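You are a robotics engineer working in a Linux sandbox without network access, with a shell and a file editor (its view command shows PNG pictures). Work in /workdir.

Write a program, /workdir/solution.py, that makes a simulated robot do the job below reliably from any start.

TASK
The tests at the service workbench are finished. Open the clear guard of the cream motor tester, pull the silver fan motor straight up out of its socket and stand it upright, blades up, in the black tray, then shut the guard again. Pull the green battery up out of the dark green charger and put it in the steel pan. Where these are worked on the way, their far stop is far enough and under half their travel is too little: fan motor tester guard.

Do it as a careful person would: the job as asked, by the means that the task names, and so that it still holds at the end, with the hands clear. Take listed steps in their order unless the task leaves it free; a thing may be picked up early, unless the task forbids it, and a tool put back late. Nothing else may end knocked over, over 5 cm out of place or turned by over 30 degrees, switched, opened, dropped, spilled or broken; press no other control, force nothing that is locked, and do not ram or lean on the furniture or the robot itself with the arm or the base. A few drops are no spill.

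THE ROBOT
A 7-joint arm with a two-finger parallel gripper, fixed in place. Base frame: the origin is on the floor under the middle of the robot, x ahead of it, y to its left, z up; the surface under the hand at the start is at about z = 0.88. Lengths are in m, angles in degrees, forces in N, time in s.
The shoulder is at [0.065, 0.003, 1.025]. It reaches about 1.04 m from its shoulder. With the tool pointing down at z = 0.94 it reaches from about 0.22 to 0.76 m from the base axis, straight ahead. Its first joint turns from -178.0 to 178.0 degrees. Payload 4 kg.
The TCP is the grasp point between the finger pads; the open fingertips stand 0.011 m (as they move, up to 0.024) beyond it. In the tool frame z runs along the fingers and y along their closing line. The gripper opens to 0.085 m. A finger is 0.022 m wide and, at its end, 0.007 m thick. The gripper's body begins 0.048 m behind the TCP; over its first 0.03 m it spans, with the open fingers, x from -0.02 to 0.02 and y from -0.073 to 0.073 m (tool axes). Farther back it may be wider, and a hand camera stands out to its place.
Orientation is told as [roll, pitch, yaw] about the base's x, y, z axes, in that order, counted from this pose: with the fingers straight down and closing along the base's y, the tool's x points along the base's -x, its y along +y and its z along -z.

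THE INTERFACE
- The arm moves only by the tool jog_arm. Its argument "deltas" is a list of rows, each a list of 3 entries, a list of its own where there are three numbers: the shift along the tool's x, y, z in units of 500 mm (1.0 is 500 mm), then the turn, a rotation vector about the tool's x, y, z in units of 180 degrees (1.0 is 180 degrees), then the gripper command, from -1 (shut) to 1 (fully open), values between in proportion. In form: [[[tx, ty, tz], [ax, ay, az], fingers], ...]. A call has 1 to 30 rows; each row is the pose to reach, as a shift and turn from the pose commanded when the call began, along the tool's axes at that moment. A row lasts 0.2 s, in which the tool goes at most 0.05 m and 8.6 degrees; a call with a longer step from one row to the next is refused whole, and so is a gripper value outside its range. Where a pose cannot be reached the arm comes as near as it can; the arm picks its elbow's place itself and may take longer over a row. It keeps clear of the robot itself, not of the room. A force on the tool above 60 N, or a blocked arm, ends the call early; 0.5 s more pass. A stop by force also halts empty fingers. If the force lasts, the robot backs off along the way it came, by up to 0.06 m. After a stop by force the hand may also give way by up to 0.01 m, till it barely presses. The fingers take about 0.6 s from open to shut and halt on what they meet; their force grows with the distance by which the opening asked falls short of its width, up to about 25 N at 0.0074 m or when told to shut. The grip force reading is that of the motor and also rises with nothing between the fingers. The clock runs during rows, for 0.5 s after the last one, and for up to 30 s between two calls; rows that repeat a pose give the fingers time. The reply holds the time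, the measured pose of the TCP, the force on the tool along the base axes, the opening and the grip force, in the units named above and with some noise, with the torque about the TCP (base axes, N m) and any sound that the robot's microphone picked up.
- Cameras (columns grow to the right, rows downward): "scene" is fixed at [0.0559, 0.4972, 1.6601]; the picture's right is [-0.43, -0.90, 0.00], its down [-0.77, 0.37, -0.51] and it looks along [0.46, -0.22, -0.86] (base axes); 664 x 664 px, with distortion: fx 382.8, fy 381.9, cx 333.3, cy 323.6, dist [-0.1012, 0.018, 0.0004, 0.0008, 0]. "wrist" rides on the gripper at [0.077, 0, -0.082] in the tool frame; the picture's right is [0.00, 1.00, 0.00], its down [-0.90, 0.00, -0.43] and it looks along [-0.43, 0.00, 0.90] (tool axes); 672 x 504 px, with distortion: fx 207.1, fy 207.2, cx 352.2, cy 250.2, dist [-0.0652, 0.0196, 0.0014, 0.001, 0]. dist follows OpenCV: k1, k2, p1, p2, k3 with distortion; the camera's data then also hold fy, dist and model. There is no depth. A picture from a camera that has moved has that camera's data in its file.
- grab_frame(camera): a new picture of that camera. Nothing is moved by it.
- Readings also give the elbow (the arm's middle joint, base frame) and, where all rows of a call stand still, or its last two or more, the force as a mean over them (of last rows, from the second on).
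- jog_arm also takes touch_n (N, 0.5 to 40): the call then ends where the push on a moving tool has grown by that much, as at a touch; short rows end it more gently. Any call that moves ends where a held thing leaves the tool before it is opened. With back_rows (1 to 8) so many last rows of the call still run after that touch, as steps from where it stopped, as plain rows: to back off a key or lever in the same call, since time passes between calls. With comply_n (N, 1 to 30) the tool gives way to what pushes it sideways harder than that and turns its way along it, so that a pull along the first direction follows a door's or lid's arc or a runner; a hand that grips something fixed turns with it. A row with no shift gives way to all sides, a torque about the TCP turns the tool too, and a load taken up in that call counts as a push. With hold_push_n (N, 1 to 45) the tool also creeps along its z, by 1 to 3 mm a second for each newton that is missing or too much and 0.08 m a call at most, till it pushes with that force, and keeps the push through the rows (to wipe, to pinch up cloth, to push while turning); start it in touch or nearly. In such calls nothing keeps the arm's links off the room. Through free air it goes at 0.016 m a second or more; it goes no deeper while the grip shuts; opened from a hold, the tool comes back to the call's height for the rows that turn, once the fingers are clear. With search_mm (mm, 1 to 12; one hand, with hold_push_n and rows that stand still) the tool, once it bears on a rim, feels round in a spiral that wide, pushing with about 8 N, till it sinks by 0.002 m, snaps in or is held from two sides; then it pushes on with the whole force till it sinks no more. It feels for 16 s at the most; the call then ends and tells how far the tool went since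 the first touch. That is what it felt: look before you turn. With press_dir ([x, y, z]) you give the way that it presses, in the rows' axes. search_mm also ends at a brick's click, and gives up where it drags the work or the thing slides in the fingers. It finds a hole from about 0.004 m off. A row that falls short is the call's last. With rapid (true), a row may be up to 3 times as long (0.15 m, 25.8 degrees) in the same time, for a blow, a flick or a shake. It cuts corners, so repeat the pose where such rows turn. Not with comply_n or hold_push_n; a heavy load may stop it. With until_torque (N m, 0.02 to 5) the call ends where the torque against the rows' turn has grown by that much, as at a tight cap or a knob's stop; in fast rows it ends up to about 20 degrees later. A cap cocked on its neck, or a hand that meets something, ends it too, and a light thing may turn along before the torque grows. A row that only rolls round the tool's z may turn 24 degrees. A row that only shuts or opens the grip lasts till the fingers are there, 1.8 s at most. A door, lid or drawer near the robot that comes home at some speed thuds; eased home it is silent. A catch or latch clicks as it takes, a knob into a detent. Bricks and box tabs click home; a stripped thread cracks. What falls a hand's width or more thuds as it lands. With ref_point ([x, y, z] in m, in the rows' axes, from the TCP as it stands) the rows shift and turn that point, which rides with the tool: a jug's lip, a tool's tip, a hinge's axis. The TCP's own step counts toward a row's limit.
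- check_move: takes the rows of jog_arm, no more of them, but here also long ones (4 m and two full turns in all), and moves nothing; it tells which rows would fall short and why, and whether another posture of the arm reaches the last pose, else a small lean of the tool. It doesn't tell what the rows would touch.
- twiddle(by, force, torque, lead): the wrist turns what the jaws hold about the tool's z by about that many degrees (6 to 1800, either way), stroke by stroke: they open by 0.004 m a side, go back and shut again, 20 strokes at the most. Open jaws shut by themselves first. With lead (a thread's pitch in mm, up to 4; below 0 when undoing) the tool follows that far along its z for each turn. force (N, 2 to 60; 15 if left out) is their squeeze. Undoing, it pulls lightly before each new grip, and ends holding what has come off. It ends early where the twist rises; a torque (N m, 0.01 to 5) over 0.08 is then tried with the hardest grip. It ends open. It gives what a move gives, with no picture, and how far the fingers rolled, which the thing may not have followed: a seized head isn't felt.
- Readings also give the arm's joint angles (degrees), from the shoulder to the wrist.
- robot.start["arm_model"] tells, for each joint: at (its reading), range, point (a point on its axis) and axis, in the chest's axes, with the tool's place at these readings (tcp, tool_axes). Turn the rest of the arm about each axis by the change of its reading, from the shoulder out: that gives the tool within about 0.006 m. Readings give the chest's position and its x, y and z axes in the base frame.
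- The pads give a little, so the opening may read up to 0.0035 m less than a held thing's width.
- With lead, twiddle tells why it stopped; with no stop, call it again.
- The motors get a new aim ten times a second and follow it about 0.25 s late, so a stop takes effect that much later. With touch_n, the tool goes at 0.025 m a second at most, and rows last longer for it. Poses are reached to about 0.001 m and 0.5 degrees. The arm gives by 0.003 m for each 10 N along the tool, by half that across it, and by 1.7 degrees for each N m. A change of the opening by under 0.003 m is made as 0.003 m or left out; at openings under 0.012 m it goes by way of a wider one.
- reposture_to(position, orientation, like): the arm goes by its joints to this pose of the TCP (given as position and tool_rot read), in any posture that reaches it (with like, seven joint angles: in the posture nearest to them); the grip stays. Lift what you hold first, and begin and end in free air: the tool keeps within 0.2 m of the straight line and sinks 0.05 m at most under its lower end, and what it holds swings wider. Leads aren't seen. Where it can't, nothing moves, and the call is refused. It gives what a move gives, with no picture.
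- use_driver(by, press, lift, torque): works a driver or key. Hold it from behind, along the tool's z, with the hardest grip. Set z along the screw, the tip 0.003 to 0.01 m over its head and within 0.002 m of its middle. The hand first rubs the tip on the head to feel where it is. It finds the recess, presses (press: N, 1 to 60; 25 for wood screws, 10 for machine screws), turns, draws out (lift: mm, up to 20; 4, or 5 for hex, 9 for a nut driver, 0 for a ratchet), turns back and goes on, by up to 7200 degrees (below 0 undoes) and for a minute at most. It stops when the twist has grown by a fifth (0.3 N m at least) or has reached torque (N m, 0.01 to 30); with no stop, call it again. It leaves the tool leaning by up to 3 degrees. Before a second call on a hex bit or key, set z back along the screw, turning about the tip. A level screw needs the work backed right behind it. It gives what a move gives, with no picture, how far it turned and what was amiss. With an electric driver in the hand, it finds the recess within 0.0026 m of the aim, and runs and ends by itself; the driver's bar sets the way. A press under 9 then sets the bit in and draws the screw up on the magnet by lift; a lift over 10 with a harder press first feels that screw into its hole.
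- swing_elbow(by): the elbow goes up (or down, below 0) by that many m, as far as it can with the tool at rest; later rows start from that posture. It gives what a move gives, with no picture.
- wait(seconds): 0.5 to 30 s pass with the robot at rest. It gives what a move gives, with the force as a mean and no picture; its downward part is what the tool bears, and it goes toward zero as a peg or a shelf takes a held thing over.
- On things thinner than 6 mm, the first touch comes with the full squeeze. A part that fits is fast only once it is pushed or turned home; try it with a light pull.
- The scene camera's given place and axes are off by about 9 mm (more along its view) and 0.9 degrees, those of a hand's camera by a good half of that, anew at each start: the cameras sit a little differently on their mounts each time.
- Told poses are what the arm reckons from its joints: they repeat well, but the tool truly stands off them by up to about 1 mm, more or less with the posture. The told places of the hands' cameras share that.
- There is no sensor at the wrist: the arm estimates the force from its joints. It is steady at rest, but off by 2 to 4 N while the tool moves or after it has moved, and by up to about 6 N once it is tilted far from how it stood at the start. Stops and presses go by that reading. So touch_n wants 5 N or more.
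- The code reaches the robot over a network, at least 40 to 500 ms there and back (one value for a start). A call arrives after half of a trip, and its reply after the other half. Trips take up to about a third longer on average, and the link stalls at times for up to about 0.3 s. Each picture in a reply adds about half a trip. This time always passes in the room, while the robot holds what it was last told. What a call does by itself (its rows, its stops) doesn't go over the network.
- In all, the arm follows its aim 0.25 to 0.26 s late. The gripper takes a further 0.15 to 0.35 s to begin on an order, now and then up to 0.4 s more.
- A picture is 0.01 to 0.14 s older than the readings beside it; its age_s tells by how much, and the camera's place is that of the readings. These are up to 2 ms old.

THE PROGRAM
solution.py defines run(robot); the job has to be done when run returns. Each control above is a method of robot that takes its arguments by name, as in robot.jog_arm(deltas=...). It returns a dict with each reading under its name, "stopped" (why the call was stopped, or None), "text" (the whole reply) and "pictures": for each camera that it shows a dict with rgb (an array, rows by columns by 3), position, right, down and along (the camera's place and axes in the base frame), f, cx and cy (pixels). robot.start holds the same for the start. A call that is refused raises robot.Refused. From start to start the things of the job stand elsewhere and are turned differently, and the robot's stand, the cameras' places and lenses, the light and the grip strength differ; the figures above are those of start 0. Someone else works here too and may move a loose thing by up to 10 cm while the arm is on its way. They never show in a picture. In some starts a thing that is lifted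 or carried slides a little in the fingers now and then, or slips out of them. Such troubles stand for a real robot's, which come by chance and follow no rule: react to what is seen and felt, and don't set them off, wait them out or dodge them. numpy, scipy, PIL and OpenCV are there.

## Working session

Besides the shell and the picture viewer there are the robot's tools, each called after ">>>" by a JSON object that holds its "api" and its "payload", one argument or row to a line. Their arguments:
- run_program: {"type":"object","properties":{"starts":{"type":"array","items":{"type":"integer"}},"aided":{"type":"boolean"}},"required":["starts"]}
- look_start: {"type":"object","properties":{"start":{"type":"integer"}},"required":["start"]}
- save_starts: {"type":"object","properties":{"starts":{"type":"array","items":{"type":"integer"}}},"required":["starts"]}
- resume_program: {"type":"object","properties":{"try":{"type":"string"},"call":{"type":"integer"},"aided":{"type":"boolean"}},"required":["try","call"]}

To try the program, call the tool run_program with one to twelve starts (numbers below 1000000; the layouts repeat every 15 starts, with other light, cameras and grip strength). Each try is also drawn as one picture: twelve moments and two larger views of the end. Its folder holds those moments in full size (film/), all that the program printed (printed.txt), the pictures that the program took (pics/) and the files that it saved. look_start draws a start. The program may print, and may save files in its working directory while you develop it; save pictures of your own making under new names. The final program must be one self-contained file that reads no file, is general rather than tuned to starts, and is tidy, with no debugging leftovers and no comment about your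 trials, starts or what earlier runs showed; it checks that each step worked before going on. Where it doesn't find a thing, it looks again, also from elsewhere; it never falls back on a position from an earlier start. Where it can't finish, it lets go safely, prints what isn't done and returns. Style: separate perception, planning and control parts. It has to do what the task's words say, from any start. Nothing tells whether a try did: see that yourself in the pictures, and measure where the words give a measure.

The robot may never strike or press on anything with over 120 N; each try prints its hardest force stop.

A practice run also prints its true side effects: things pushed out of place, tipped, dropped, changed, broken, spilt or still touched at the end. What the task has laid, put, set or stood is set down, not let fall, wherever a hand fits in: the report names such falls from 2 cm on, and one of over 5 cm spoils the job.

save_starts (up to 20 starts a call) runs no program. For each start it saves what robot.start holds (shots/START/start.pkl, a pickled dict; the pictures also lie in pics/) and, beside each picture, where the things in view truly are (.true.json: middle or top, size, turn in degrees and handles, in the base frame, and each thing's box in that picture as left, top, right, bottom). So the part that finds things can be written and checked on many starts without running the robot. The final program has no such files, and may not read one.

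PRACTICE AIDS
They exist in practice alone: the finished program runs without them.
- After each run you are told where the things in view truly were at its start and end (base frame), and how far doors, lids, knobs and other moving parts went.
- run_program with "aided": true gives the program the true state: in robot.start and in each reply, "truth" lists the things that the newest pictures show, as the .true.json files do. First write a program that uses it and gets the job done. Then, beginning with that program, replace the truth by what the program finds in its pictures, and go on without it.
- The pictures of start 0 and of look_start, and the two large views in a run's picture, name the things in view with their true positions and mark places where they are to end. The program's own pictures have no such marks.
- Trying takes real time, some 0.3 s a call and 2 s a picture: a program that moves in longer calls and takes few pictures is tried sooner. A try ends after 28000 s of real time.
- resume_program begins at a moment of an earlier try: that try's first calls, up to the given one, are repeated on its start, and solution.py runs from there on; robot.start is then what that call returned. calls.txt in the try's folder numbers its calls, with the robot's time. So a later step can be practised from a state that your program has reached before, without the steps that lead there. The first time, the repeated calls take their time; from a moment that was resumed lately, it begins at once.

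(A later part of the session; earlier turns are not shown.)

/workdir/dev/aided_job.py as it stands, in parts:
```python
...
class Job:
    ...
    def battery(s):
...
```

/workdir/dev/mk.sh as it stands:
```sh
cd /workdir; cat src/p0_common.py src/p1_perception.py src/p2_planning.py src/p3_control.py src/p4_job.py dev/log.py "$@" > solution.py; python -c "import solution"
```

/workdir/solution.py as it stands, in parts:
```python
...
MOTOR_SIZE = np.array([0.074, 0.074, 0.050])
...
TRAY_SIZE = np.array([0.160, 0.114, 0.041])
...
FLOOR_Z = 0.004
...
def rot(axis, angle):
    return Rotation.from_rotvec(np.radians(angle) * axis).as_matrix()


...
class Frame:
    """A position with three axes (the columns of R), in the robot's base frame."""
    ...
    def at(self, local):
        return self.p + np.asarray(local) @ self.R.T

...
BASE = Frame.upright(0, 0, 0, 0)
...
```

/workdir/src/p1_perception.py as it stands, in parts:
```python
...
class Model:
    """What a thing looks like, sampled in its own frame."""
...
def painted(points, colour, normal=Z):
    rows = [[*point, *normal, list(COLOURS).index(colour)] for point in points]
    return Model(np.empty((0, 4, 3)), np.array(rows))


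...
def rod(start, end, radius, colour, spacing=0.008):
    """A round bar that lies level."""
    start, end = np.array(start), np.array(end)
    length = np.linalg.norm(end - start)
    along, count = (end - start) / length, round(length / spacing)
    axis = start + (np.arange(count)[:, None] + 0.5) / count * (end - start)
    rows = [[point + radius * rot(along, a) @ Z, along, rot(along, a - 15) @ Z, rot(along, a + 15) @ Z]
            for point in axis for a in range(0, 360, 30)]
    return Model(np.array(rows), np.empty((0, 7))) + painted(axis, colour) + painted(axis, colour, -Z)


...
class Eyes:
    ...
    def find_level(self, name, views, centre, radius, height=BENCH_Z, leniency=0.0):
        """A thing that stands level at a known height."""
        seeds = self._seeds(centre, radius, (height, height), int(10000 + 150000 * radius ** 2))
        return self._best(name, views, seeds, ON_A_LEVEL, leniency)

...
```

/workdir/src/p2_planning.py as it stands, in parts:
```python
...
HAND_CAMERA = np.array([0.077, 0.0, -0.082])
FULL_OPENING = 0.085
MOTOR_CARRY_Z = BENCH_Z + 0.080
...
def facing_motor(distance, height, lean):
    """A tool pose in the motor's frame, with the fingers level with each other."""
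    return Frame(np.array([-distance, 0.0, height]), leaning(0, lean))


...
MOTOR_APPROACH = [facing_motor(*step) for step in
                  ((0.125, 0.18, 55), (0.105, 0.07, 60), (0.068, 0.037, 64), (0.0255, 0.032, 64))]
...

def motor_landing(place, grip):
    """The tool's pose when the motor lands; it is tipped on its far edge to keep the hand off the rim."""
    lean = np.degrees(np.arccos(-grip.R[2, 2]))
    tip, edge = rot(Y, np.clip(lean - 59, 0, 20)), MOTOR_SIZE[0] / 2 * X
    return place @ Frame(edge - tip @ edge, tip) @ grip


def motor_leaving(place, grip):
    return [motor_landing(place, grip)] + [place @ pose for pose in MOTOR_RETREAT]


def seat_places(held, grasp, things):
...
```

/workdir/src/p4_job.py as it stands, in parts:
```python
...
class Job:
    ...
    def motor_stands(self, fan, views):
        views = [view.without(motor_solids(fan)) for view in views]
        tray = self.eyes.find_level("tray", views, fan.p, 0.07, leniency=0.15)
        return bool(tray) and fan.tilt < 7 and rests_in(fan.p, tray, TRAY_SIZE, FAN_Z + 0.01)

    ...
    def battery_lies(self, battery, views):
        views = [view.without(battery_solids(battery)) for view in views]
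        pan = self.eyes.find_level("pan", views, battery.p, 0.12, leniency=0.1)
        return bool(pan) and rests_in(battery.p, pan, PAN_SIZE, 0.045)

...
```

```bash
cd /workdir && for s in 0 5; do echo == $s; grep -v route runs/021_start$s/log.txt | cut -c1-165 | grep -E "calib|fan|motor_|take|batter|stop|guard|RAISED|None q"; done; echo == 12;  grep -v route runs/021_start12/log.txt | cut -c1-175
```

```text
== 0
t25 calibrate_hand [2] ([0.574 0.512 0.88 ] y-0.6 t0.0) -> ([0.575 0.509 0.88 ] y-0.4 t0.0) [ 0.001  0.    -0.006 -0.01   0.005 -0.003]
t54 guard_angle -> 0.0 q0.79
t79 guard_angle -> 94.75 q0.82
t106 find_near fan [2] ([0.575 0.509 0.996] y-0.4 t0.0) 0.01 -> ([0.575 0.51  0.998] y-90.5 t0.5) q0.80 pic11
t118 take Grasp -> None op 0.0740 tcp [0.549 0.51  0.992]
t125 find_level tray [1] [0.289 0.352 0.88 ] 0.13 -> None q0.23 raw([0.341 0.173 0.88 ] y-73.5 t0.0) pic12
t127 find_near fan [1] ([0.294 0.351 1.026] y-0.3 t0.2) 0.02 -> ([0.296 0.352 1.028] y-18.4 t0.7) q0.89 pic13
t127 motor_grip -> ([-0.028 -0.001  0.03 ] y0.4 t116.6) op 0.0740 tcp [0.268 0.351 0.992]
t134   stop: stopped in row 15: the force on the tool changed by as much as was ask [] [0.268 0.352 0.917] op 0.074 [0.7, -0.3, -11.8]
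t147 find_near fan [2] ([0.293 0.352 0.95 ] y-0.5 t0.0) 0.03 -> ([0.295 0.353 0.951] y124.3 t0.9) q0.84 pic15
t147 motor_stands ([0.295 0.353 0.951] y124.3 t0.9) [2] -> True op 0.0853 tcp [0.194 0.353 1.054]
t156 guard_angle -> 95.0 q0.65
t174   stop: stopped in row 11: the force on the tool changed by as much as was ask [] [0.437 0.507 0.997] op 0.0115 [-1.0, -2.2, -2.1]
t181 guard_angle -> None q0.00
t192 choose RAISED it is out of reach 28
t192 guard_angle -> 1.25 q0.66
t197 find_level battery [1] [0.68  0.105 0.88 ] 0.1 0.9400000000000001 -> ([0.7   0.155 0.94 ] y179.6 t0.0) q0.95 pic19
t222 take Grasp -> None op 0.0480 tcp [0.7   0.155 1.011]
t236   stop: stopped in row 14: the force on the tool changed by as much as was ask [] [0.304 0.132 0.922] op 0.048 [1.1, 0.2, -3.9]
t256 find_loose battery [2] [0.303 0.132 0.884] 0.06 -> ([0.304 0.13  0.903] y134.3 t0.8) q0.88 pic23
t256 battery_lies ([0.304 0.13  0.903] y134.3 t0.8) [2] -> True op 0.0853 tcp [0.371 0.25  1.06 ]
== 5
t19 calibrate_hand [2] ([0.526 0.466 0.88 ] y-0.0 t0.0) -> ([0.525 0.461 0.88 ] y0.0 t0.0) [ 0.006  0.001  0.002 -0.003 -0.004 -0.001]
t44 guard_angle -> -0.5 q0.75
t65 guard_angle -> 94.25 q0.76
t88 find_near fan [2] ([0.525 0.461 0.996] y0.0 t0.0) 0.01 -> ([0.525 0.461 0.997] y125.9 t1.0) q0.80 pic11
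t98 take Grasp -> None op 0.0741 tcp [0.499 0.461 0.993]
t104 find_level tray [1] [0.203 0.432 0.88 ] 0.13 -> None q0.05 raw([0.279 0.338 0.88 ] y157.4 t0.0) pic12
t106 find_near fan [1] ([0.207 0.433 1.026] y12.0 t0.3) 0.02 -> ([0.229 0.437 1.003] y127.2 t11.0) q0.84 pic13
t106 motor_grip -> ([-0.045  0.     0.045] y0.2 t105.1) op 0.0741 tcp [0.182 0.427 0.992]
t111   stop: stopped in row 14: the force on the tool changed by as much as was ask [] [0.178 0.427 0.951] op 0.0741 [-0.2, 1.6, -6.0]
t121 find_near fan [2] ([0.207 0.433 0.95 ] y11.7 t0.0) 0.03 -> ([0.222 0.439 0.95 ] y-101.3 t0.3) q0.85 pic15
t121 motor_stands ([0.222 0.439 0.95 ] y-101.3 t0.3) [2] -> True op 0.0850 tcp [0.11  0.413 1.054]
t128 guard_angle -> 94.75 q0.80
t149 guard_angle -> -0.25 q0.61
t162 find_level battery [1] [0.631 0.054 0.88 ] 0.1 0.9400000000000001 -> ([0.65  0.105 0.94 ] y-179.7 t0.0) q0.95 pic18
t182 take Grasp -> None op 0.0480 tcp [0.65  0.105 1.011]
t194   stop: stopped in row 14: the force on the tool changed by as much as was ask [] [0.336 0.168 0.921] op 0.048 [0.0, 0.9, -2.9]
t213 find_loose battery [2] [0.336 0.168 0.884] 0.06 -> ([0.337 0.168 0.906] y179.3 t1.6) q0.82 pic22
t213 battery_lies ([0.337 0.168 0.906] y179.3 t1.6) [2] -> True op 0.0850 tcp [0.268 0.287 1.06 ]
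== 12
t0 __init__ Robot -> None op 0.0852 tcp [0.374 0.018 1.129]
t0 find_level tester [1] [0.1 0.  0. ] 0.8 -> ([ 0.424 -0.472  0.88 ] y-89.0 t0.0) q0.70 pic0
t9 find_level tester [1] [ 0.424 -0.472  0.88 ] 0.15 -> ([ 0.408 -0.475  0.88 ] y-89.6 t0.0) q0.76 pic1
t22 find_level tester [1] [ 0.408 -0.475  0.88 ] 0.05 -> ([ 0.408 -0.475  0.88 ] y-89.7 t0.0) q0.77 pic3
t22 find_level tester [1] [ 0.408 -0.475  0.88 ] 0.05 -> ([ 0.415 -0.477  0.88 ] y-89.6 t0.0) q0.73 pic3
t22 calibrate_hand [2] ([ 0.408 -0.475  0.88 ] y-89.6 t0.0) -> ([ 0.412 -0.474  0.88 ] y-89.8 t0.0) [-0.003  0.001  0.004  0.003 -0.002 -0.001]
t22 find_level charger [1] [0.1 0.  0. ] 0.8 -> ([ 0.068 -0.602  0.88 ] y-89.2 t0.0) q0.58 pic3
t27 find_level charger [1] [ 0.068 -0.602  0.88 ] 0.15 -> ([ 0.056 -0.6    0.88 ] y-89.9 t0.0) q0.60 pic4
t27 find_level pan [1] [0.1 0.  0. ] 0.8 -> ([ 0.076 -0.351  0.88 ] y8.0 t0.0) q0.72 pic4
t33 find_level pan [1] [ 0.076 -0.351  0.88 ] 0.15 -> ([ 0.068 -0.35   0.88 ] y-172.4 t0.0) q0.80 pic5
t33 find_level tray [1] [0.1 0.  0. ] 0.8 -> ([ 0.454 -0.185  0.88 ] y2.2 t0.0) q0.60 pic5
t39 find_level tray [1] [ 0.454 -0.185  0.88 ] 0.15 -> ([ 0.446 -0.185  0.88 ] y-179.1 t0.0) q0.77 pic6
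t48 guard_angle -> 0.0 q0.77
t72 guard_angle -> 94.5 q0.84
t77 find_level tray [1] [ 0.446 -0.185  0.88 ] 0.15 -> ([ 0.446 -0.185  0.88 ] y0.9 t0.0) q0.77 pic9
t77 choose cost 0.00 n135
t94 find_near fan [2] ([ 0.412 -0.474  0.996] y-89.8 t0.0) 0.01 -> ([ 0.41  -0.473  0.997] y107.8 t0.7) q0.78 pic11
t106 take Grasp -> None op 0.0740 tcp [ 0.412 -0.448  0.993]
t106 choose cost 0.00 n45
t110 carry function -> ([ 0.446 -0.189  0.884] y-89.1 t0.0) op 0.0740 tcp [ 0.445 -0.163  0.993]
t111 find_level tray [1] [ 0.446 -0.185  0.88 ] 0.13 -> None q0.07 raw([ 0.614 -0.196  0.88 ] y-0.4 t0.0) pic12
t111 has_moved tray [2] -> False op 0.0740 tcp [ 0.445 -0.163  0.992]
t113 find_near fan [1] ([ 0.445 -0.188  1.026] y-89.2 t0.1) 0.02 -> ([ 0.446 -0.189  1.026] y33.7 t0.4) q0.90 pic13
t113 motor_grip -> ([-0.026 -0.     0.032] y-0.6 t116.2) op 0.0740 tcp [ 0.445 -0.163  0.992]
t120   stop: stopped in row 15: the force on the tool changed by as much as was ask [] [ 0.446 -0.166  0.92 ] op 0.074 [-0.3, -1.5, -5.3]
t120 lower ([ 0.445 -0.166  0.921] y-89.6 t121.0) -> None [ 0.446 -0.166  0.92 ]
t121 set_down ([ 0.445 -0.166  0.921] y-89.6 t121.0) 0.015 -> True op 0.0852 tcp [ 0.446 -0.166  0.92 ]
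t131 find_near fan [2] ([ 0.446 -0.189  0.95 ] y-89.1 t0.0) 0.03 -> ([ 0.452 -0.183  0.951] y59.5 t0.7) q0.85 pic15
t131 find_level tray [2] [ 0.452 -0.183  0.951] 0.07 -> None q0.41 raw([ 0.447 -0.181  0.88 ] y-178.8 t0.0) pic15
t131 motor_stands ([ 0.452 -0.183  0.951] y59.5 t0.7) [2] -> False op 0.0852 tcp [ 0.444 -0.089  1.054]
t131 let_go -> None op 0.0852 tcp [ 0.444 -0.089  1.054]
t160 find_loose fan [3] [ 0.446 -0.166  0.93 ] 0.15 -> ([ 0.452 -0.183  0.951] y-84.3 t1.8) q0.85 pic18
t190 find_loose fan [3] [ 0.452 -0.183  0.951] 0.02 -> ([ 0.452 -0.184  0.95 ] y-156.3 t0.4) q0.78 pic21
t190 seek fan [ 0.446 -0.166  0.92 ] -> [2] op 0.0852 tcp [ 0.53  -0.139  1.102]
t190 find_level tray [3] [ 0.452 -0.184  0.95 ] 0.07 -> ([ 0.447 -0.184  0.88 ] y0.5 t0.0) q0.61 pic21
t190 motor_stands ([ 0.452 -0.184  0.95 ] y-156.3 t0.4) [3] -> True op 0.0852 tcp [ 0.53  -0.139  1.102]
t197 guard_angle -> 95.75 q0.59
t215   stop: stopped in row 11: the force on the tool changed by as much as was ask [] [ 0.411 -0.336  0.994] op 0.0116 [-2.0, -1.8, 0.7]
t223 guard_angle -> -0.5 q0.60
t237 find_level charger [1] [ 0.056 -0.6    0.88 ] 0.15 -> ([ 0.056 -0.6    0.88 ] y-89.7 t0.0) q0.62 pic24
t237 find_level battery [1] [ 0.006 -0.58   0.88 ] 0.1 0.9400000000000001 -> ([ 0.057 -0.6    0.94 ] y-90.1 t0.0) q0.94 pic24
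t243 find_level pan [1] [ 0.068 -0.35   0.88 ] 0.15 -> ([ 0.068 -0.35   0.88 ] y-172.4 t0.0) q0.80 pic25
t243 choose cost 0.06 n300
t261 take Grasp -> None op 0.0480 tcp [ 0.057 -0.6    1.012]
t261 choose cost 0.00 n15
t264 carry function -> ([ 0.068 -0.35   0.884] y-90.1 t0.0) op 0.0480 tcp [ 0.07  -0.35   1.011]
t266 find_level pan [1] [ 0.068 -0.35   0.88 ] 0.13 -> ([ 0.068 -0.351  0.88 ] y7.5 t0.0) q0.58 pic26
t266 has_moved pan [1] -> False op 0.0480 tcp [ 0.07  -0.35   1.011]
t272   stop: stopped in row 14: the force on the tool changed by as much as was ask [] [ 0.068 -0.351  0.921] op 0.048 [-0.1, -0.3, -0.4]
t272 lower ([ 0.068 -0.35   0.92 ] y-90.1 t168.0) -> None [ 0.068 -0.351  0.921]
t274 set_down ([ 0.068 -0.35   0.92 ] y-90.1 t168.0) 0.038 -> True op 0.0704 tcp [ 0.068 -0.351  0.921]
t293 find_loose battery [2] [ 0.068 -0.35   0.884] 0.06 -> ([ 0.069 -0.352  0.906] y90.9 t1.2) q0.71 pic28
t293 find_level pan [2] [ 0.069 -0.352  0.906] 0.12 -> ([ 0.068 -0.35   0.88 ] y7.4 t0.0) q0.66 pic28
t293 battery_lies ([ 0.069 -0.352  0.906] y90.9 t1.2) [2] -> True op 0.0852 tcp [-0.05  -0.419  1.059]
```

```bash
cd /workdir && python - <<'E'
p='src/p1_perception.py';s=open(p).read()
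old='''    return Model(np.array(rows), np.empty((0, 7))) + painted(axis, colour) + painted(axis, colour, -Z)
'''
new='''    faces = [painted(axis, colour, rot(along, a) @ Z) for a in range(0, 360, 90)]
    return sum(faces, Model(np.array(rows), np.empty((0, 7))))
'''
assert old in s;s=s.replace(old,new);open(p,'w').write(s)
p='src/p2_planning.py';s=open(p).read()
old=s[s.index('def motor_landing'):s.index('def motor_leaving')]
new='''def motor_landing(place, grip):
    """The tool's pose when the motor lands, tipped on its far edge just enough to keep the palm off the rim."""
    edge = MOTOR_SIZE[0] / 2 * X
    for tip in np.arange(0, 15, 0.5):
        tipped = Frame(edge - rot(Y, tip) @ edge, rot(Y, tip)) @ grip
        if tipped.at(PALM_CORNER)[2] > TRAY_SIZE[2] - FLOOR_Z + 0.006:
            break
    return place @ tipped


'''
s=s.replace(old,new)
s=s.replace('''FULL_OPENING = 0.085''','''PALM_CORNER = np.array([-0.02, 0.0, -0.048])\nFULL_OPENING = 0.085''')
open(p,'w').write(s)
p='src/p4_job.py';s=open(p).read()
s=s.replace('''find_level("tray", views, fan.p, 0.07, leniency=0.15)''','''find_level("tray", views, self.things["tray"].p, 0.11, leniency=0.2)''')
s=s.replace('''find_level("pan", views, battery.p, 0.12, leniency=0.1)''','''find_level("pan", views, self.things["pan"].p, 0.11, leniency=0.1)''')
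open(p,'w').write(s)
E
sh dev/mk.sh; python - <<'E'
import sys;sys.path.insert(0,'/workdir')
from solution import *
import time
for g in(MOTOR_APPROACH[-1],facing_motor(.045,.045,75),facing_motor(.028,.030,63.4)):
    t0=time.time();l=motor_landing(BASE,g);print(l.p,180-l.tilt,l.at(PALM_CORNER),time.time()-t0)
E
```

```text
[-0.023  0.     0.037] 59.499999999999986 [-0.074  0.     0.044] 0.00029730796813964844
[-0.043  0.     0.049] 72.5 [-0.095  0.     0.044] 0.0001537799835205078
[-0.025  0.     0.036] 58.39999999999998 [-0.077  0.     0.044] 0.00023984909057617188
```

>>> {"api": "run_program", "payload": {
  "starts": [13,14,16,17,18,19]
}}

```text
start 13: the program ran to its end; ended at 325 s after 141 calls; force stops 0; side effects: none; picture: runs/022_start13/film.png
truly, at the start (base frame, m): fan motor tester guard middle [0.57, 0.46, 1.0], turned to -0.0 degrees (shut 0.0, open 95.0); fan motor middle [0.575, 0.46, 0.959], turned -90.0 degrees; tray top [0.267, 0.394, 0.884], turned 7.0 degrees; tool battery middle [0.7, 0.105, 0.94], turned -90.0 degrees; red pan top [0.447, 0.171, 0.884], turned 70.0 degrees; temperature logger middle [0.315, -0.085, 0.891], turned -87.0 degrees; drip pan middle [0.447, 0.171, 0.907], turned 70.0 degrees; temperature logger middle [0.315, -0.145, 0.891], turned -87.0 degrees; temperature logger middle [0.315, -0.205, 0.891], turned -85.0 degrees; battery charger power switch middle [0.655, -0.045, 0.921], turned to -7.0 degrees (shut -7.0, open 7.0); temperature logger middle [0.315, -0.265, 0.891], turned -92.0 degrees; fan motor tester power switch middle [0.405, 0.36, 0.936], turned to -7.0 degrees (shut -7.0, open 7.0); fan motor tester test key middle [0.405, 0.42, 0.934], slid to -0.0 (shut 0.0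, open 0.003); deli tray middle [0.267, 0.394, 0.9], turned 7.0 degrees
truly, at the end (base frame, m): fan motor tester guard middle [0.57, 0.46, 1.0], turned to -0.0 degrees (shut 0.0, open 95.0); fan motor middle [0.27, 0.384, 0.913], turned 6.0 degrees; tool battery middle [0.447, 0.172, 0.909], turned -90.0 degrees; red pan top [0.447, 0.171, 0.884], turned 70.0 degrees; fan motor tester power switch middle [0.405, 0.36, 0.936], turned to -7.0 degrees (shut -7.0, open 7.0); fan motor tester test key middle [0.405, 0.42, 0.934], slid to -0.0 (shut 0.0, open 0.003); drip pan middle [0.447, 0.171, 0.907], turned 70.0 degrees; fan motor blades middle [0.27, 0.384, 0.95], turned to 6.1 degrees (shut 0.0, open 360.0); deli tray middle [0.268, 0.392, 0.9], turned 7.0 degrees; battery charger power switch middle [0.655, -0.045, 0.921], turned to -7.0 degrees (shut -7.0, open 7.0); temperature logger middle [0.315, -0.085, 0.891], turned -87.0 degrees
truly, parts that move: fan motor tester guard turns from 0 (shut) to 95 (open) degrees: -0 at the start, -0 to 95 on the way, -0 at the end; battery charger power switch turns from -7 (shut) to 7 (open) degrees: -7 at the start, -7 to -7 on the way, -7 at the end; fan motor tester power switch turns from -7 (shut) to 7 (open) degrees: -7 at the start, -7 to -7 on the way, -7 at the end; fan motor tester test key slides from 0 (shut) to 3 (open) mm: -0 at the start, -0 to -0 on the way, -0 at the end; fan motor blades turns from 0 (shut) to 360 (open) degrees: 0 at the start, -2.4 to 6.1 on the way, 6.1 at the end; flaring tool screw turns from 0 (shut) to 720 (open) degrees: 0 at the start, 0 to 0 on the way, 0 at the end; flaring tool clamp turns from 0 (shut) to 110 (open) degrees: -0 at the start, -0 to -0 on the way, -0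 at the end
Looking again, because the motor is not seen standing in the tray.
The job is done.

start 14: the program ran to its end; ended at 222 s after 112 calls; force stops 0; side effects: none; picture: runs/022_start14/film.png
truly, at the start (base frame, m): fan motor tester guard middle [0.52, 0.36, 1.0], turned to -0.0 degrees (shut 0.0, open 95.0); fan motor middle [0.525, 0.36, 0.959], turned -90.0 degrees; tray top [0.237, 0.187, 0.884], turned -164.0 degrees; tool battery middle [0.65, 0.005, 0.94], turned -90.0 degrees; red pan top [0.4, -0.134, 0.884], turned -116.0 degrees; drip pan middle [0.4, -0.134, 0.907], turned -116.0 degrees; battery charger power switch middle [0.605, -0.145, 0.921], turned to -7.0 degrees (shut -7.0, open 7.0); deli tray middle [0.237, 0.187, 0.9], turned -164.0 degrees; fan motor tester power switch middle [0.355, 0.26, 0.936], turned to -7.0 degrees (shut -7.0, open 7.0); fan motor tester test key middle [0.355, 0.32, 0.934], slid to -0.0 (shut 0.0, open 0.003); temperature logger middle [0.265, -0.367, 0.891], turned -87.0 degrees; fan motor blades middle [0.525, 0.36, 0.996], turned to 0.0 degrees (shut 0.0, open 360.0)
truly, at the end (base frame, m): fan motor tester guard middle [0.52, 0.36, 1.0], turned to -0.0 degrees (shut 0.0, open 95.0); fan motor middle [0.241, 0.18, 0.913], turned -156.0 degrees; tray top [0.237, 0.187, 0.884], turned -164.0 degrees; tool battery middle [0.402, -0.134, 0.909], turned -90.0 degrees; red pan top [0.4, -0.134, 0.884], turned -116.0 degrees; drip pan middle [0.4, -0.134, 0.907], turned -116.0 degrees; battery charger power switch middle [0.605, -0.145, 0.921], turned to -7.0 degrees (shut -7.0, open 7.0); fan motor blades middle [0.241, 0.18, 0.95], turned to 1.3 degrees (shut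 0.0, open 360.0); fan motor tester power switch middle [0.355, 0.26, 0.936], turned to -7.0 degrees (shut -7.0, open 7.0); deli tray middle [0.237, 0.187, 0.9], turned -164.0 degrees; fan motor tester test key middle [0.355, 0.32, 0.934], slid to -0.0 (shut 0.0, open 0.003); temperature logger middle [0.265, -0.367, 0.891], turned -87.0 degrees
truly, parts that move: fan motor tester guard turns from 0 (shut) to 95 (open) degrees: -0 at the start, -0 to 95 on the way, -0 at the end; battery charger power switch turns from -7 (shut) to 7 (open) degrees: -7 at the start, -7 to -7 on the way, -7 at the end; fan motor tester power switch turns from -7 (shut) to 7 (open) degrees: -7 at the start, -7 to -7 on the way, -7 at the end; fan motor tester test key slides from 0 (shut) to 3 (open) mm: -0 at the start, -0 to -0 on the way, -0 at the end; fan motor blades turns from 0 (shut) to 360 (open) degrees: 0 at the start, -0.7 to 1.3 on the way, 1.3 at the end; flaring tool screw turns from 0 (shut) to 720 (open) degrees: 0 at the start, 0 to 0 on the way, 0 at the end; logger reader read key slides from 0 (shut) to 3 (open) mm: -0 at the start, -0 to -0 on the way, -0 at the end; logger reader print key slides from 0 (shut) to 3 (open) mm: -0 at the start, -0 to -0 on the way, -0 at the end
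The job is done.

start 16: the program ran to its end; ended at 343 s after 142 calls; force stops 0; side effects: none; picture: runs/022_start16/film.png
truly, at the start (base frame, m): fan motor tester guard middle [0.46, -0.47, 1.0], turned to -0.0 degrees (shut 0.0, open 95.0); fan motor middle [0.46, -0.475, 0.959], turned -180.0 degrees; tray top [0.382, -0.161, 0.884], turned 103.0 degrees; tool battery middle [0.105, -0.6, 0.94], turned -180.0 degrees; red pan top [0.079, -0.285, 0.884], turned 161.0 degrees; deli tray middle [0.382, -0.161, 0.9], turned 103.0 degrees; fan motor tester power switch middle [0.36, -0.305, 0.936], turned to -7.0 degrees (shut -7.0, open 7.0); fan motor tester test key middle [0.42, -0.305, 0.934], slid to -0.0 (shut 0.0, open 0.003)
truly, at the end (base frame, m): fan motor tester guard middle [0.46, -0.47, 1.0], turned to -0.0 degrees (shut 0.0, open 95.0); fan motor middle [0.385, -0.16, 0.913], turned -61.0 degrees; tray top [0.38, -0.162, 0.884], turned 104.0 degrees; tool battery middle [0.079, -0.285, 0.909], turned 135.0 degrees; red pan top [0.079, -0.285, 0.884], turned 161.0 degrees; drip pan middle [0.079, -0.285, 0.907], turned 161.0 degrees; fan motor tester power switch middle [0.36, -0.305, 0.936], turned to -7.0 degrees (shut -7.0, open 7.0); battery charger power switch middle [-0.045, -0.555, 0.921], turned to -7.0 degrees (shut -7.0, open 7.0); fan motor tester test key middle [0.42, -0.305, 0.934], slid to -0.0 (shut 0.0, open 0.003); temperature logger middle [-0.104, -0.215, 0.891], turned -177.0 degrees; fan motor blades middle [0.385, -0.16, 0.95], turned to -1.5 degrees (shut 0.0, open 360.0); deli tray middle [0.38, -0.162, 0.9], turned 104.0 degrees; temperature logger middle [-0.164, -0.215, 0.891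], turned -177.0 degrees; temperature logger middle [-0.224, -0.215, 0.891], turned -175.0 degrees
truly, parts that move: fan motor tester guard turns from 0 (shut) to 95 (open) degrees: -0 at the start, -0 to 95 on the way, -0 at the end; fan motor tester power switch turns from -7 (shut) to 7 (open) degrees: -7 at the start, -7 to -7 on the way, -7 at the end; fan motor tester test key slides from 0 (shut) to 3 (open) mm: -0 at the start, -0 to -0 on the way, -0 at the end; fan motor blades turns from 0 (shut) to 360 (open) degrees: 0 at the start, -1.5 to 0 on the way, -1.5 at the end; flaring tool screw turns from 0 (shut) to 720 (open) degrees: 0 at the start, 0 to 0 on the way, 0 at the end; battery charger power switch turns from -7 (shut) to 7 (open) degrees: -7 at the start, -7 to -7 on the way, -7 at the end; logger reader read key slides from 0 (shut) to 3 (open) mm: -0 at the start, -0 to -0 on the way, -0 at the end; logger reader print key slides from 0 (shut) to 3 (open) mm: -0 at the start, -0 to -0 on the way, -0 at the end
Looking again, because the motor is not seen standing in the tray.
The job is done.

start 17: the program ran to its end; ended at 332 s after 141 calls; force stops 0; side effects: none; picture: runs/022_start17/film.png
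truly, at the start (base frame, m): fan motor tester guard middle [0.46, -0.47, 1.0], turned to -0.0 degrees (shut 0.0, open 95.0); fan motor middle [0.46, -0.475, 0.959], turned -180.0 degrees; tray top [0.294, -0.179, 0.884], turned 106.0 degrees; tool battery middle [0.105, -0.6, 0.94], turned -180.0 degrees; red pan top [0.054, -0.337, 0.884], turned 149.0 degrees; deli tray middle [0.294, -0.179, 0.9], turned 106.0 degrees; fan motor tester power switch middle [0.36, -0.305, 0.936], turned to -7.0 degrees (shut -7.0, open 7.0); fan motor tester test key middle [0.42, -0.305, 0.934], slid to -0.0 (shut 0.0, open 0.003)
truly, at the end (base frame, m): fan motor tester guard middle [0.46, -0.47, 1.0], turned to -0.0 degrees (shut 0.0, open 95.0); fan motor middle [0.294, -0.17, 0.913], turned 119.0 degrees; tray top [0.296, -0.177, 0.884], turned 107.0 degrees; tool battery middle [0.054, -0.337, 0.909], turned 180.0 degrees; red pan top [0.054, -0.337, 0.884], turned 149.0 degrees; drip pan middle [0.054, -0.337, 0.907], turned 149.0 degrees; temperature logger middle [-0.167, -0.215, 0.891], turned -177.0 degrees; temperature logger middle [-0.227, -0.215, 0.891], turned -177.0 degrees; battery charger power switch middle [-0.045, -0.555, 0.921], turned to -7.0 degrees (shut -7.0, open 7.0); temperature logger middle [-0.287, -0.215, 0.891], turned -175.0 degrees; logger reader read key middle [-0.365, -0.385, 0.924], slid to -0.0 (shut 0.0, open 0.003); temperature logger middle [-0.347, -0.215, 0.891], turned 178.0 degrees; logger reader print key middle [-0.418, -0.385, 0.924], slid to -0.0 (shut 0.0, open 0.003); fan motor blades middle [0.294, -0.17, 0.95], turned to -25.3 degrees (shut 0.0, open 360.0); deli tray middle [0.296, -0.177, 0.9], turned 107.0 degrees
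truly, parts that move: fan motor tester guard turns from 0 (shut) to 95 (open) degrees: -0 at the start, -0 to 95 on the way, -0 at the end; fan motor tester power switch turns from -7 (shut) to 7 (open) degrees: -7 at the start, -7 to -7 on the way, -7 at the end; fan motor tester test key slides from 0 (shut) to 3 (open) mm: -0 at the start, -0 to -0 on the way, -0 at the end; fan motor blades turns from 0 (shut) to 360 (open) degrees: 0 at the start, -25.3 to 0 on the way, -25.3 at the end; flaring tool screw turns from 0 (shut) to 720 (open) degrees: 0 at the start, 0 to 0 on the way, 0 at the end; battery charger power switch turns from -7 (shut) to 7 (open) degrees: -7 at the start, -7 to -7 on the way, -7 at the end; flaring tool clamp turns from 0 (shut) to 110 (open) degrees: -0 at the start, -0 to -0 on the way, -0 at the end; flaring tool wing nut turns from 0 (shut) to 180 (open) degrees: 0 at the start, 0 to 0 on the way, 0 at the end
Looking again, because the motor is not seen standing in the tray.
The job is done.

start 18: the program ran to its end; ended at 222 s after 119 calls; force stops 0; side effects: none; picture: runs/022_start18/film.png
truly, at the start (base frame, m): fan motor tester guard middle [0.57, 0.46, 1.0], turned to -0.0 degrees (shut 0.0, open 95.0); fan motor middle [0.575, 0.46, 0.959], turned -90.0 degrees; tray top [0.294, 0.554, 0.884], turned 99.0 degrees; tool battery middle [0.7, 0.105, 0.94], turned -90.0 degrees; red pan top [0.446, 0.11, 0.884], turned 172.0 degrees; drip pan middle [0.446, 0.11, 0.907], turned 172.0 degrees; temperature logger middle [0.315, -0.103, 0.891], turned -87.0 degrees; temperature logger middle [0.315, -0.163, 0.891], turned -87.0 degrees; temperature logger middle [0.315, -0.223, 0.891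], turned -85.0 degrees; battery charger power switch middle [0.655, -0.045, 0.921], turned to -7.0 degrees (shut -7.0, open 7.0); fan motor tester power switch middle [0.405, 0.36, 0.936], turned to -7.0 degrees (shut -7.0, open 7.0); temperature logger middle [0.315, -0.283, 0.891], turned -92.0 degrees; fan motor tester test key middle [0.405, 0.42, 0.934], slid to -0.0 (shut 0.0, open 0.003)
truly, at the end (base frame, m): fan motor tester guard middle [0.57, 0.46, 1.0], turned to -0.0 degrees (shut 0.0, open 95.0); fan motor middle [0.309, 0.542, 0.913], turned -84.0 degrees; tool battery middle [0.445, 0.11, 0.909], turned -90.0 degrees; red pan top [0.446, 0.11, 0.884], turned 172.0 degrees; fan motor tester power switch middle [0.405, 0.36, 0.936], turned to -7.0 degrees (shut -7.0, open 7.0); drip pan middle [0.446, 0.11, 0.907], turned 172.0 degrees; fan motor tester test key middle [0.405, 0.42, 0.934], slid to -0.0 (shut 0.0, open 0.003); fan motor blades middle [0.309, 0.542, 0.95], turned to 32.3 degrees (shut 0.0, open 360.0); deli tray middle [0.299, 0.552, 0.9], turned 96.0 degrees; battery charger power switch middle [0.655, -0.045, 0.921], turned to -7.0 degrees (shut -7.0, open 7.0); temperature logger middle [0.315, -0.103, 0.891], turned -87.0 degrees
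truly, parts that move: fan motor tester guard turns from 0 (shut) to 95 (open) degrees: -0 at the start, -0 to 95 on the way, -0 at the end; battery charger power switch turns from -7 (shut) to 7 (open) degrees: -7 at the start, -7 to -7 on the way, -7 at the end; fan motor tester power switch turns from -7 (shut) to 7 (open) degrees: -7 at the start, -7 to -7 on the way, -7 at the end; fan motor tester test key slides from 0 (shut) to 3 (open) mm: -0 at the start, -0 to -0 on the way, -0 at the end; fan motor blades turns from 0 (shut) to 360 (open) degrees: 0 at the start, 0 to 32.3 on the way, 32.3 at the end; flaring tool screw turns from 0 (shut) to 720 (open) degrees: 0 at the start, 0 to 0 on the way, 0 at the end; flaring tool clamp turns from 0 (shut) to 110 (open) degrees: -0 at the start, -0 to -0 on the way, -0 at the end; flaring tool wing nut collar slides from 0 (shut) to 8 (open) mm: 0 at the start, 0 to 0 on the way, 0 at the end
The job is done.

start 19: the program ran to its end; ended at 277 s after 135 calls; force stops 1, the hardest at 65 N; side effects: motor tipped; picture: runs/022_start19/film.png
truly, at the start (base frame, m): fan motor tester guard middle [0.51, -0.47, 1.0], turned to -0.0 degrees (shut 0.0, open 95.0); fan motor middle [0.51, -0.475, 0.959], turned -180.0 degrees; tray top [0.36, -0.205, 0.884], turned 14.0 degrees; tool battery middle [0.155, -0.6, 0.94], turned -180.0 degrees; red pan top [0.088, -0.301, 0.884], turned -159.0 degrees; deli tray middle [0.36, -0.205, 0.9], turned 14.0 degrees; fan motor tester test key middle [0.47, -0.305, 0.934], slid to -0.0 (shut 0.0, open 0.003); fan motor tester power switch middle [0.41, -0.305, 0.936], turned to -7.0 degrees (shut -7.0, open 7.0)
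truly, at the end (base frame, m): fan motor tester guard middle [0.51, -0.61, 1.089], turned to 95.0 degrees (shut 0.0, open 95.0); fan motor middle [0.479, -0.467, 0.987], turned 45.0 degrees; tray top [0.359, -0.204, 0.884], turned 13.0 degrees; tool battery middle [0.155, -0.6, 0.94], turned -180.0 degrees; red pan top [0.088, -0.301, 0.884], turned -159.0 degrees; fan motor blades middle [0.483, -0.5, 1.002], turned to 8.2 degrees (shut 0.0, open 360.0); fan motor tester test key middle [0.47, -0.305, 0.934], slid to -0.0 (shut 0.0, open 0.003); fan motor tester power switch middle [0.41, -0.305, 0.936], turned to -7.0 degrees (shut -7.0, open 7.0); flaring tool screw middle [0.83, -0.245, 1.023], turned to 0.0 degrees (shut 0.0, open 720.0); deli tray middle [0.359, -0.204, 0.9], turned 13.0 degrees; motor capacitor middle [0.696, -0.615, 0.92], turned -178.0 degrees; motor capacitor middle [0.747, -0.612, 0.92], turned -175.0 degrees; motor capacitor middle [0.804, -0.617, 0.92], turned -178.0 degrees; filter drier middle [0.65, -0.713, 0.904], turned -176.0 degrees; motor capacitor middle [0.848, -0.617, 0.92], turned 173.0 degrees; copper tube middle [0.93, -0.415, 0.886], turned -176.0 degrees
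truly, parts that move: fan motor tester guard turns from 0 (shut) to 95 (open) degrees: -0 at the start, -0 to 95 on the way, 95 at the end; fan motor tester test key slides from 0 (shut) to 3 (open) mm: -0 at the start, -0 to -0 on the way, -0 at the end; fan motor tester power switch turns from -7 (shut) to 7 (open) degrees: -7 at the start, -7 to -7 on the way, -7 at the end; fan motor blades turns from 0 (shut) to 360 (open) degrees: 0 at the start, -4.7 to 10.6 on the way, 8.2 at the end; flaring tool screw turns from 0 (shut) to 720 (open) degrees: 0 at the start, 0 to 0 on the way, 0 at the end; battery charger power switch turns from -7 (shut) to 7 (open) degrees: -7 at the start, -7 to -7 on the way, -7 at the end; logger reader read key slides from 0 (shut) to 3 (open) mm: -0 at the start, -0 to -0 on the way, -0 at the end; logger reader print key slides from 0 (shut) to 3 (open) mm: -0 at the start, -0 to -0 on the way, -0 at the end
Looking again, because it slipped out of the fingers.
Stopped, because the fan was not found. Not done: stand the motor in the tray; shut the guard; put the battery in the pan.
```

```bash
cd /workdir && for s in 13 16 17 18 14; do echo == $s; grep -v route runs/022_start$s/log.txt | cut -c1-165 | grep -E -A1 "motor_grip|0.03 ->" | grep -v '^--'; done; echo == 19;  grep -v route runs/022_start19/log.txt | cut -c1-185 | tail -n +12
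```

```text
== 13
t122 motor_grip -> ([-0.027  0.     0.031] y-0.5 t112.8) op 0.0739 tcp [0.273 0.373 0.993]
t129   stop: stopped in row 15: the force on the tool changed by as much as was ask [] [0.273 0.376 0.921] op 0.0739 [-1.7, 0.1, -6.3]
t141 find_near fan [2] ([0.267 0.399 0.95 ] y104.9 t0.0) 0.03 -> ([0.27  0.384 0.951] y84.0 t0.1) q0.82 pic15
t141 find_level tray [2] [0.267 0.395 0.88 ] 0.11 -> None q0.21 raw([0.313 0.389 0.88 ] y-90.2 t0.0) pic15
== 16
t143 motor_grip -> ([-0.027  0.     0.032] y-0.4 t116.7) op 0.0741 tcp [ 0.363 -0.173  0.992]
t150   stop: stopped in row 15: the force on the tool changed by as much as was ask [] [ 0.364 -0.173  0.92 ] op 0.0741 [-1.7, -0.8, -7.9]
t163 find_near fan [2] ([ 0.385 -0.161  0.95 ] y29.3 t0.0) 0.03 -> ([ 0.385 -0.16   0.951] y81.7 t0.1) q0.79 pic15
t163 find_level tray [2] [ 0.382 -0.162  0.88 ] 0.11 -> None q0.36 raw([ 0.369 -0.163  0.88 ] y103.6 t0.0) pic15
== 17
t123 motor_grip -> ([-0.027 -0.     0.033] y0.2 t117.0) op 0.0739 tcp [ 0.309 -0.167  0.993]
t130   stop: stopped in row 15: the force on the tool changed by as much as was ask [] [ 0.311 -0.167  0.921] op 0.0739 [3.1, -0.4, -4.5]
t142 find_near fan [2] ([ 0.289 -0.18   0.95 ] y-147.9 t0.0) 0.03 -> ([ 0.295 -0.169  0.951] y166.1 t0.7) q0.84 pic15
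t142 find_level tray [2] [ 0.293 -0.179  0.88 ] 0.11 -> None q0.30 raw([ 0.244 -0.057  0.88 ] y145.3 t0.0) pic15
== 18
t106 motor_grip -> ([-0.026  0.     0.032] y-0.4 t116.5) op 0.0740 tcp [0.272 0.549 0.992]
t112   stop: stopped in row 15: the force on the tool changed by as much as was ask [] [0.274 0.55  0.921] op 0.074 [-1.5, 0.9, -4.2]
t122 find_near fan [2] ([0.297 0.553 0.95 ] y8.5 t0.0) 0.03 -> ([0.309 0.542 0.95 ] y92.4 t0.7) q0.85 pic15
t122 find_level tray [2] [0.293 0.552 0.88 ] 0.11 -> ([0.301 0.552 0.88 ] y95.8 t0.0) q0.60 pic15
== 14
t108 motor_grip -> ([-0.025  0.     0.032] y0.0 t116.0) op 0.0740 tcp [0.229 0.207 0.992]
t113   stop: stopped in row 15: the force on the tool changed by as much as was ask [] [0.23  0.204 0.919] op 0.074 [-2.0, -2.4, -6.8]
t124 find_near fan [2] ([0.239 0.183 0.95 ] y-66.3 t0.0) 0.03 -> ([0.24  0.181 0.951] y61.4 t0.5) q0.82 pic17
t124 find_level tray [2] [0.238 0.187 0.88 ] 0.11 -> ([0.237 0.187 0.88 ] y16.0 t0.0) q0.39 raw([0.237 0.187 0.88 ] y16.0 t0.0) pic17
== 19
t35 find_level pan [1] [ 0.076 -0.291  0.88 ] 0.15 -> ([ 0.088 -0.301  0.88 ] y20.4 t0.0) q0.84 pic7
t35 find_level tray [1] [0.1 0.  0. ] 0.8 -> ([ 0.353 -0.183  0.88 ] y-164.9 t0.0) q0.62 pic7
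t45 find_level tray [1] [ 0.353 -0.183  0.88 ] 0.15 -> ([ 0.359 -0.204  0.88 ] y13.8 t0.0) q0.83 pic8
t54 guard_angle -> -0.75 q0.75
t76 guard_angle -> 94.0 q0.71
t80 find_level tray [1] [ 0.359 -0.204  0.88 ] 0.15 -> ([ 0.36  -0.205  0.88 ] y-166.2 t0.0) q0.80 pic11
t80 choose cost 0.16 n135
t96 find_near fan [2] ([ 0.51  -0.475  0.996] y-90.1 t0.0) 0.01 -> ([ 0.511 -0.474  0.997] y35.8 t1.1) q0.80 pic13
t107 take Grasp -> None op 0.0738 tcp [ 0.51  -0.449  0.993]
t107 choose cost 0.16 n45
t112 carry function -> ([ 0.361 -0.209  0.884] y-92.2 t0.0) op 0.0738 tcp [ 0.361 -0.184  0.994]
t114 find_level tray [1] [ 0.36  -0.205  0.88 ] 0.13 -> None q0.08 raw([ 0.26  -0.219  0.88 ] y-159.1 t0.0) pic14
t114 has_moved tray [2] -> False op 0.0738 tcp [ 0.361 -0.184  0.994]
t115 find_near fan [1] ([ 0.36  -0.209  1.028] y-91.8 t0.3) 0.02 -> None q0.50 raw([ 0.401 -0.213  0.997] y-179.4 t39.0) pic15
t115 motor_grip -> ([-0.025  0.     0.032] y0.0 t116.0) op 0.0738 tcp [ 0.361 -0.184  0.994]
t119   stop: stopped in row 4: the force on the tool changed by as much as was aske [] [ 0.36  -0.178  0.96 ] op 0.0738 [2.6, 1.0, -5.5]
t120   stop: stopped in row 3: the force on the tool changed by as much as was aske [] [ 0.36  -0.178  0.96 ] op 0.0738 [1.8, 1.9, -3.2]
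t120 lower ([ 0.361 -0.186  0.921] y-92.2 t120.5) -> None [ 0.36  -0.178  0.96 ]
t122 set_down ([ 0.361 -0.186  0.921] y-92.2 t120.5) 0.015 -> False op 0.0738 tcp [ 0.362 -0.184  0.994]
t122 choose cost 0.00 n12
t127   stop: stopped in row 20: the force on the tool passed its limit at 65 N (the [] [ 0.511 -0.443  1.046] op 0.0336 [2.8, 7.1, 3.1]
t127 carry RAISED it slipped out of the fingers
t128   stop: stopped in row 2: the force on the tool changed by as much as was aske [] [ 0.508 -0.448  1.039] op 0.0 [1.6, 1.1, 1.7]
t130   stop: stopped in row 3: the force on the tool changed by as much as was aske [] [ 0.509 -0.448  1.038] op 0.0 [2.4, 0.3, 2.1]
t130 lower ([ 0.511 -0.443  0.912] y-86.6 t112.7) -> None [ 0.509 -0.448  1.038]
t136 let_go -> None op 0.0847 tcp [ 0.511 -0.356  1.147]
t160 choose RAISED it is out of reach 16
t160 find_loose fan [2] [ 0.511 -0.443  0.93 ] 0.15 -> None q0.00 raw([ 0.449 -0.431  0.924] y48.0 t68.8) pic17
t174 choose RAISED it is out of reach 16
t174 find_loose fan [2] [ 0.511 -0.443  0.93 ] 0.3 -> None q0.00 raw([ 0.449 -0.433  0.932] y11.8 t66.9) pic19
t180 choose RAISED it is out of reach 28
t180 find_loose fan [1] [ 0.711 -0.443  0.93 ] 0.2 -> ([ 0.643 -0.318  0.886] y149.4 t70.4) q0.55 raw([ 0.643 -0.318  0.886] y149.4 t70.4) pic20
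t196 choose RAISED it is out of reach 16
t196 find_loose fan [2] [ 0.643 -0.318  0.886] 0.02 -> None q0.45 raw([ 0.639 -0.351  0.895] y94.7 t54.4) pic22
t225 find_loose fan [3] [ 0.511 -0.242  0.93 ] 0.2 -> None q0.47 raw([ 0.559 -0.044  0.923] y-166.9 t72.0) pic25
t249 find_loose fan [3] [ 0.311 -0.443  0.93 ] 0.2 -> None q0.29 raw([ 0.494 -0.416  0.912] y24.1 t84.3) pic28
t258 choose RAISED it is out of reach 28
t258 find_loose fan [1] [ 0.511 -0.643  0.93 ] 0.2 -> ([ 0.485 -0.5    0.999] y-46.8 t65.8) q0.62 pic29
t276 choose RAISED it is out of reach 16
t276 find_loose fan [2] [ 0.485 -0.5    0.999] 0.02 -> None q0.46 raw([ 0.487 -0.491  1.005] y94.1 t18.8) pic31
t276 seek RAISED the fan was not found
t276 let_go -> None op 0.0847 tcp [ 0.562 -0.367  1.084]
```

View /workdir/runs/022_start19/film.png

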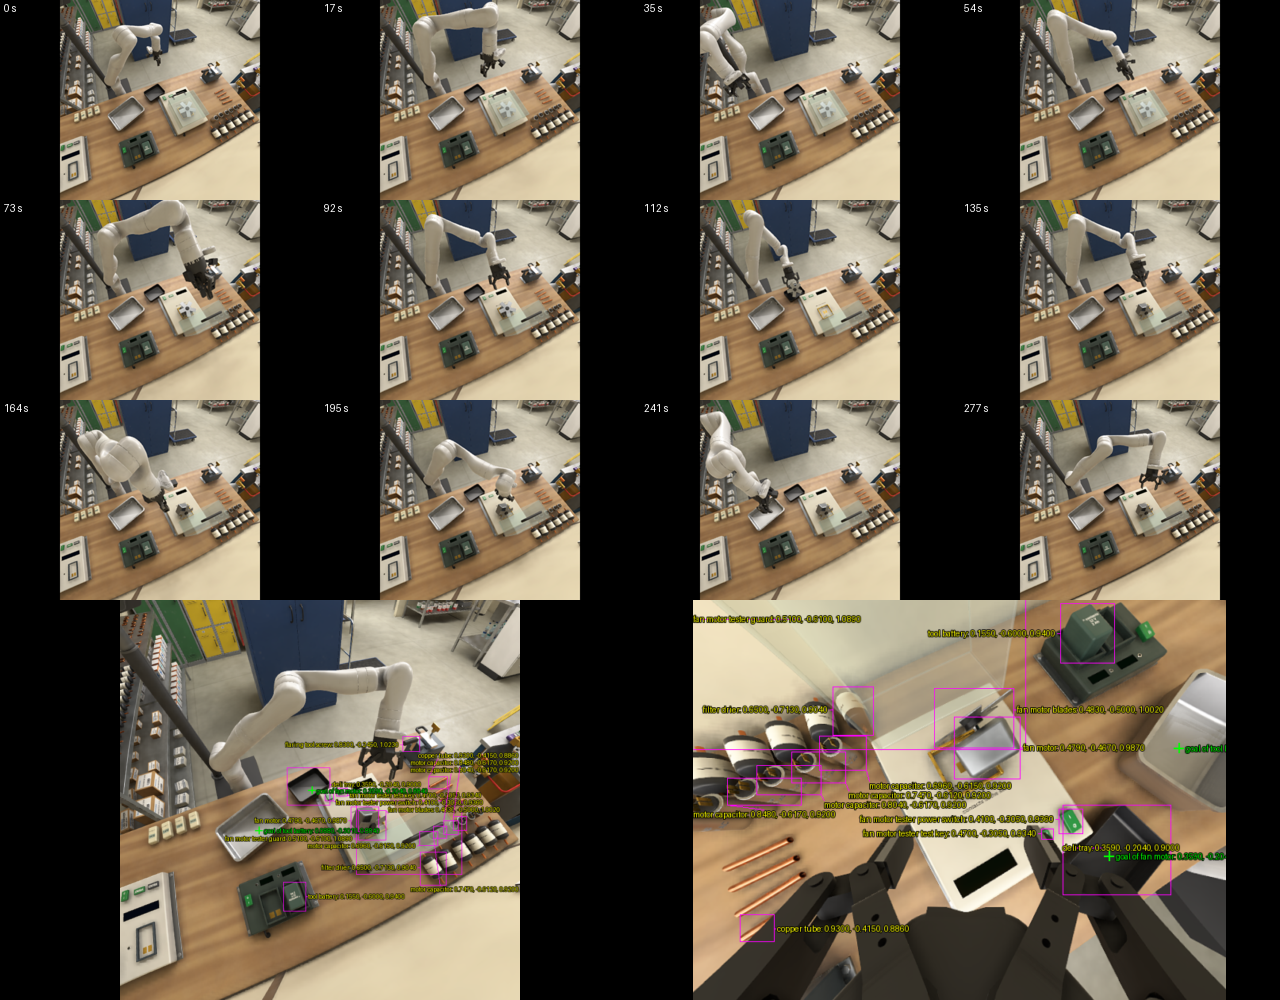

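```bash
cd /workdir/dev && python w.py 3 0.62 022_start19:14,15,16,17,29,30 021_start5:12 022_start13:15 022_start17:15; ls ../runs/022_start19/film | tr '\n' ' '
```

```text
00_0s.png 01_17s.png 02_35s.png 03_54s.png 04_73s.png 05_92s.png 06_112s.png 07_135s.png 08_164s.png 09_195s.png 10_241s.png 11_277s.png 
```

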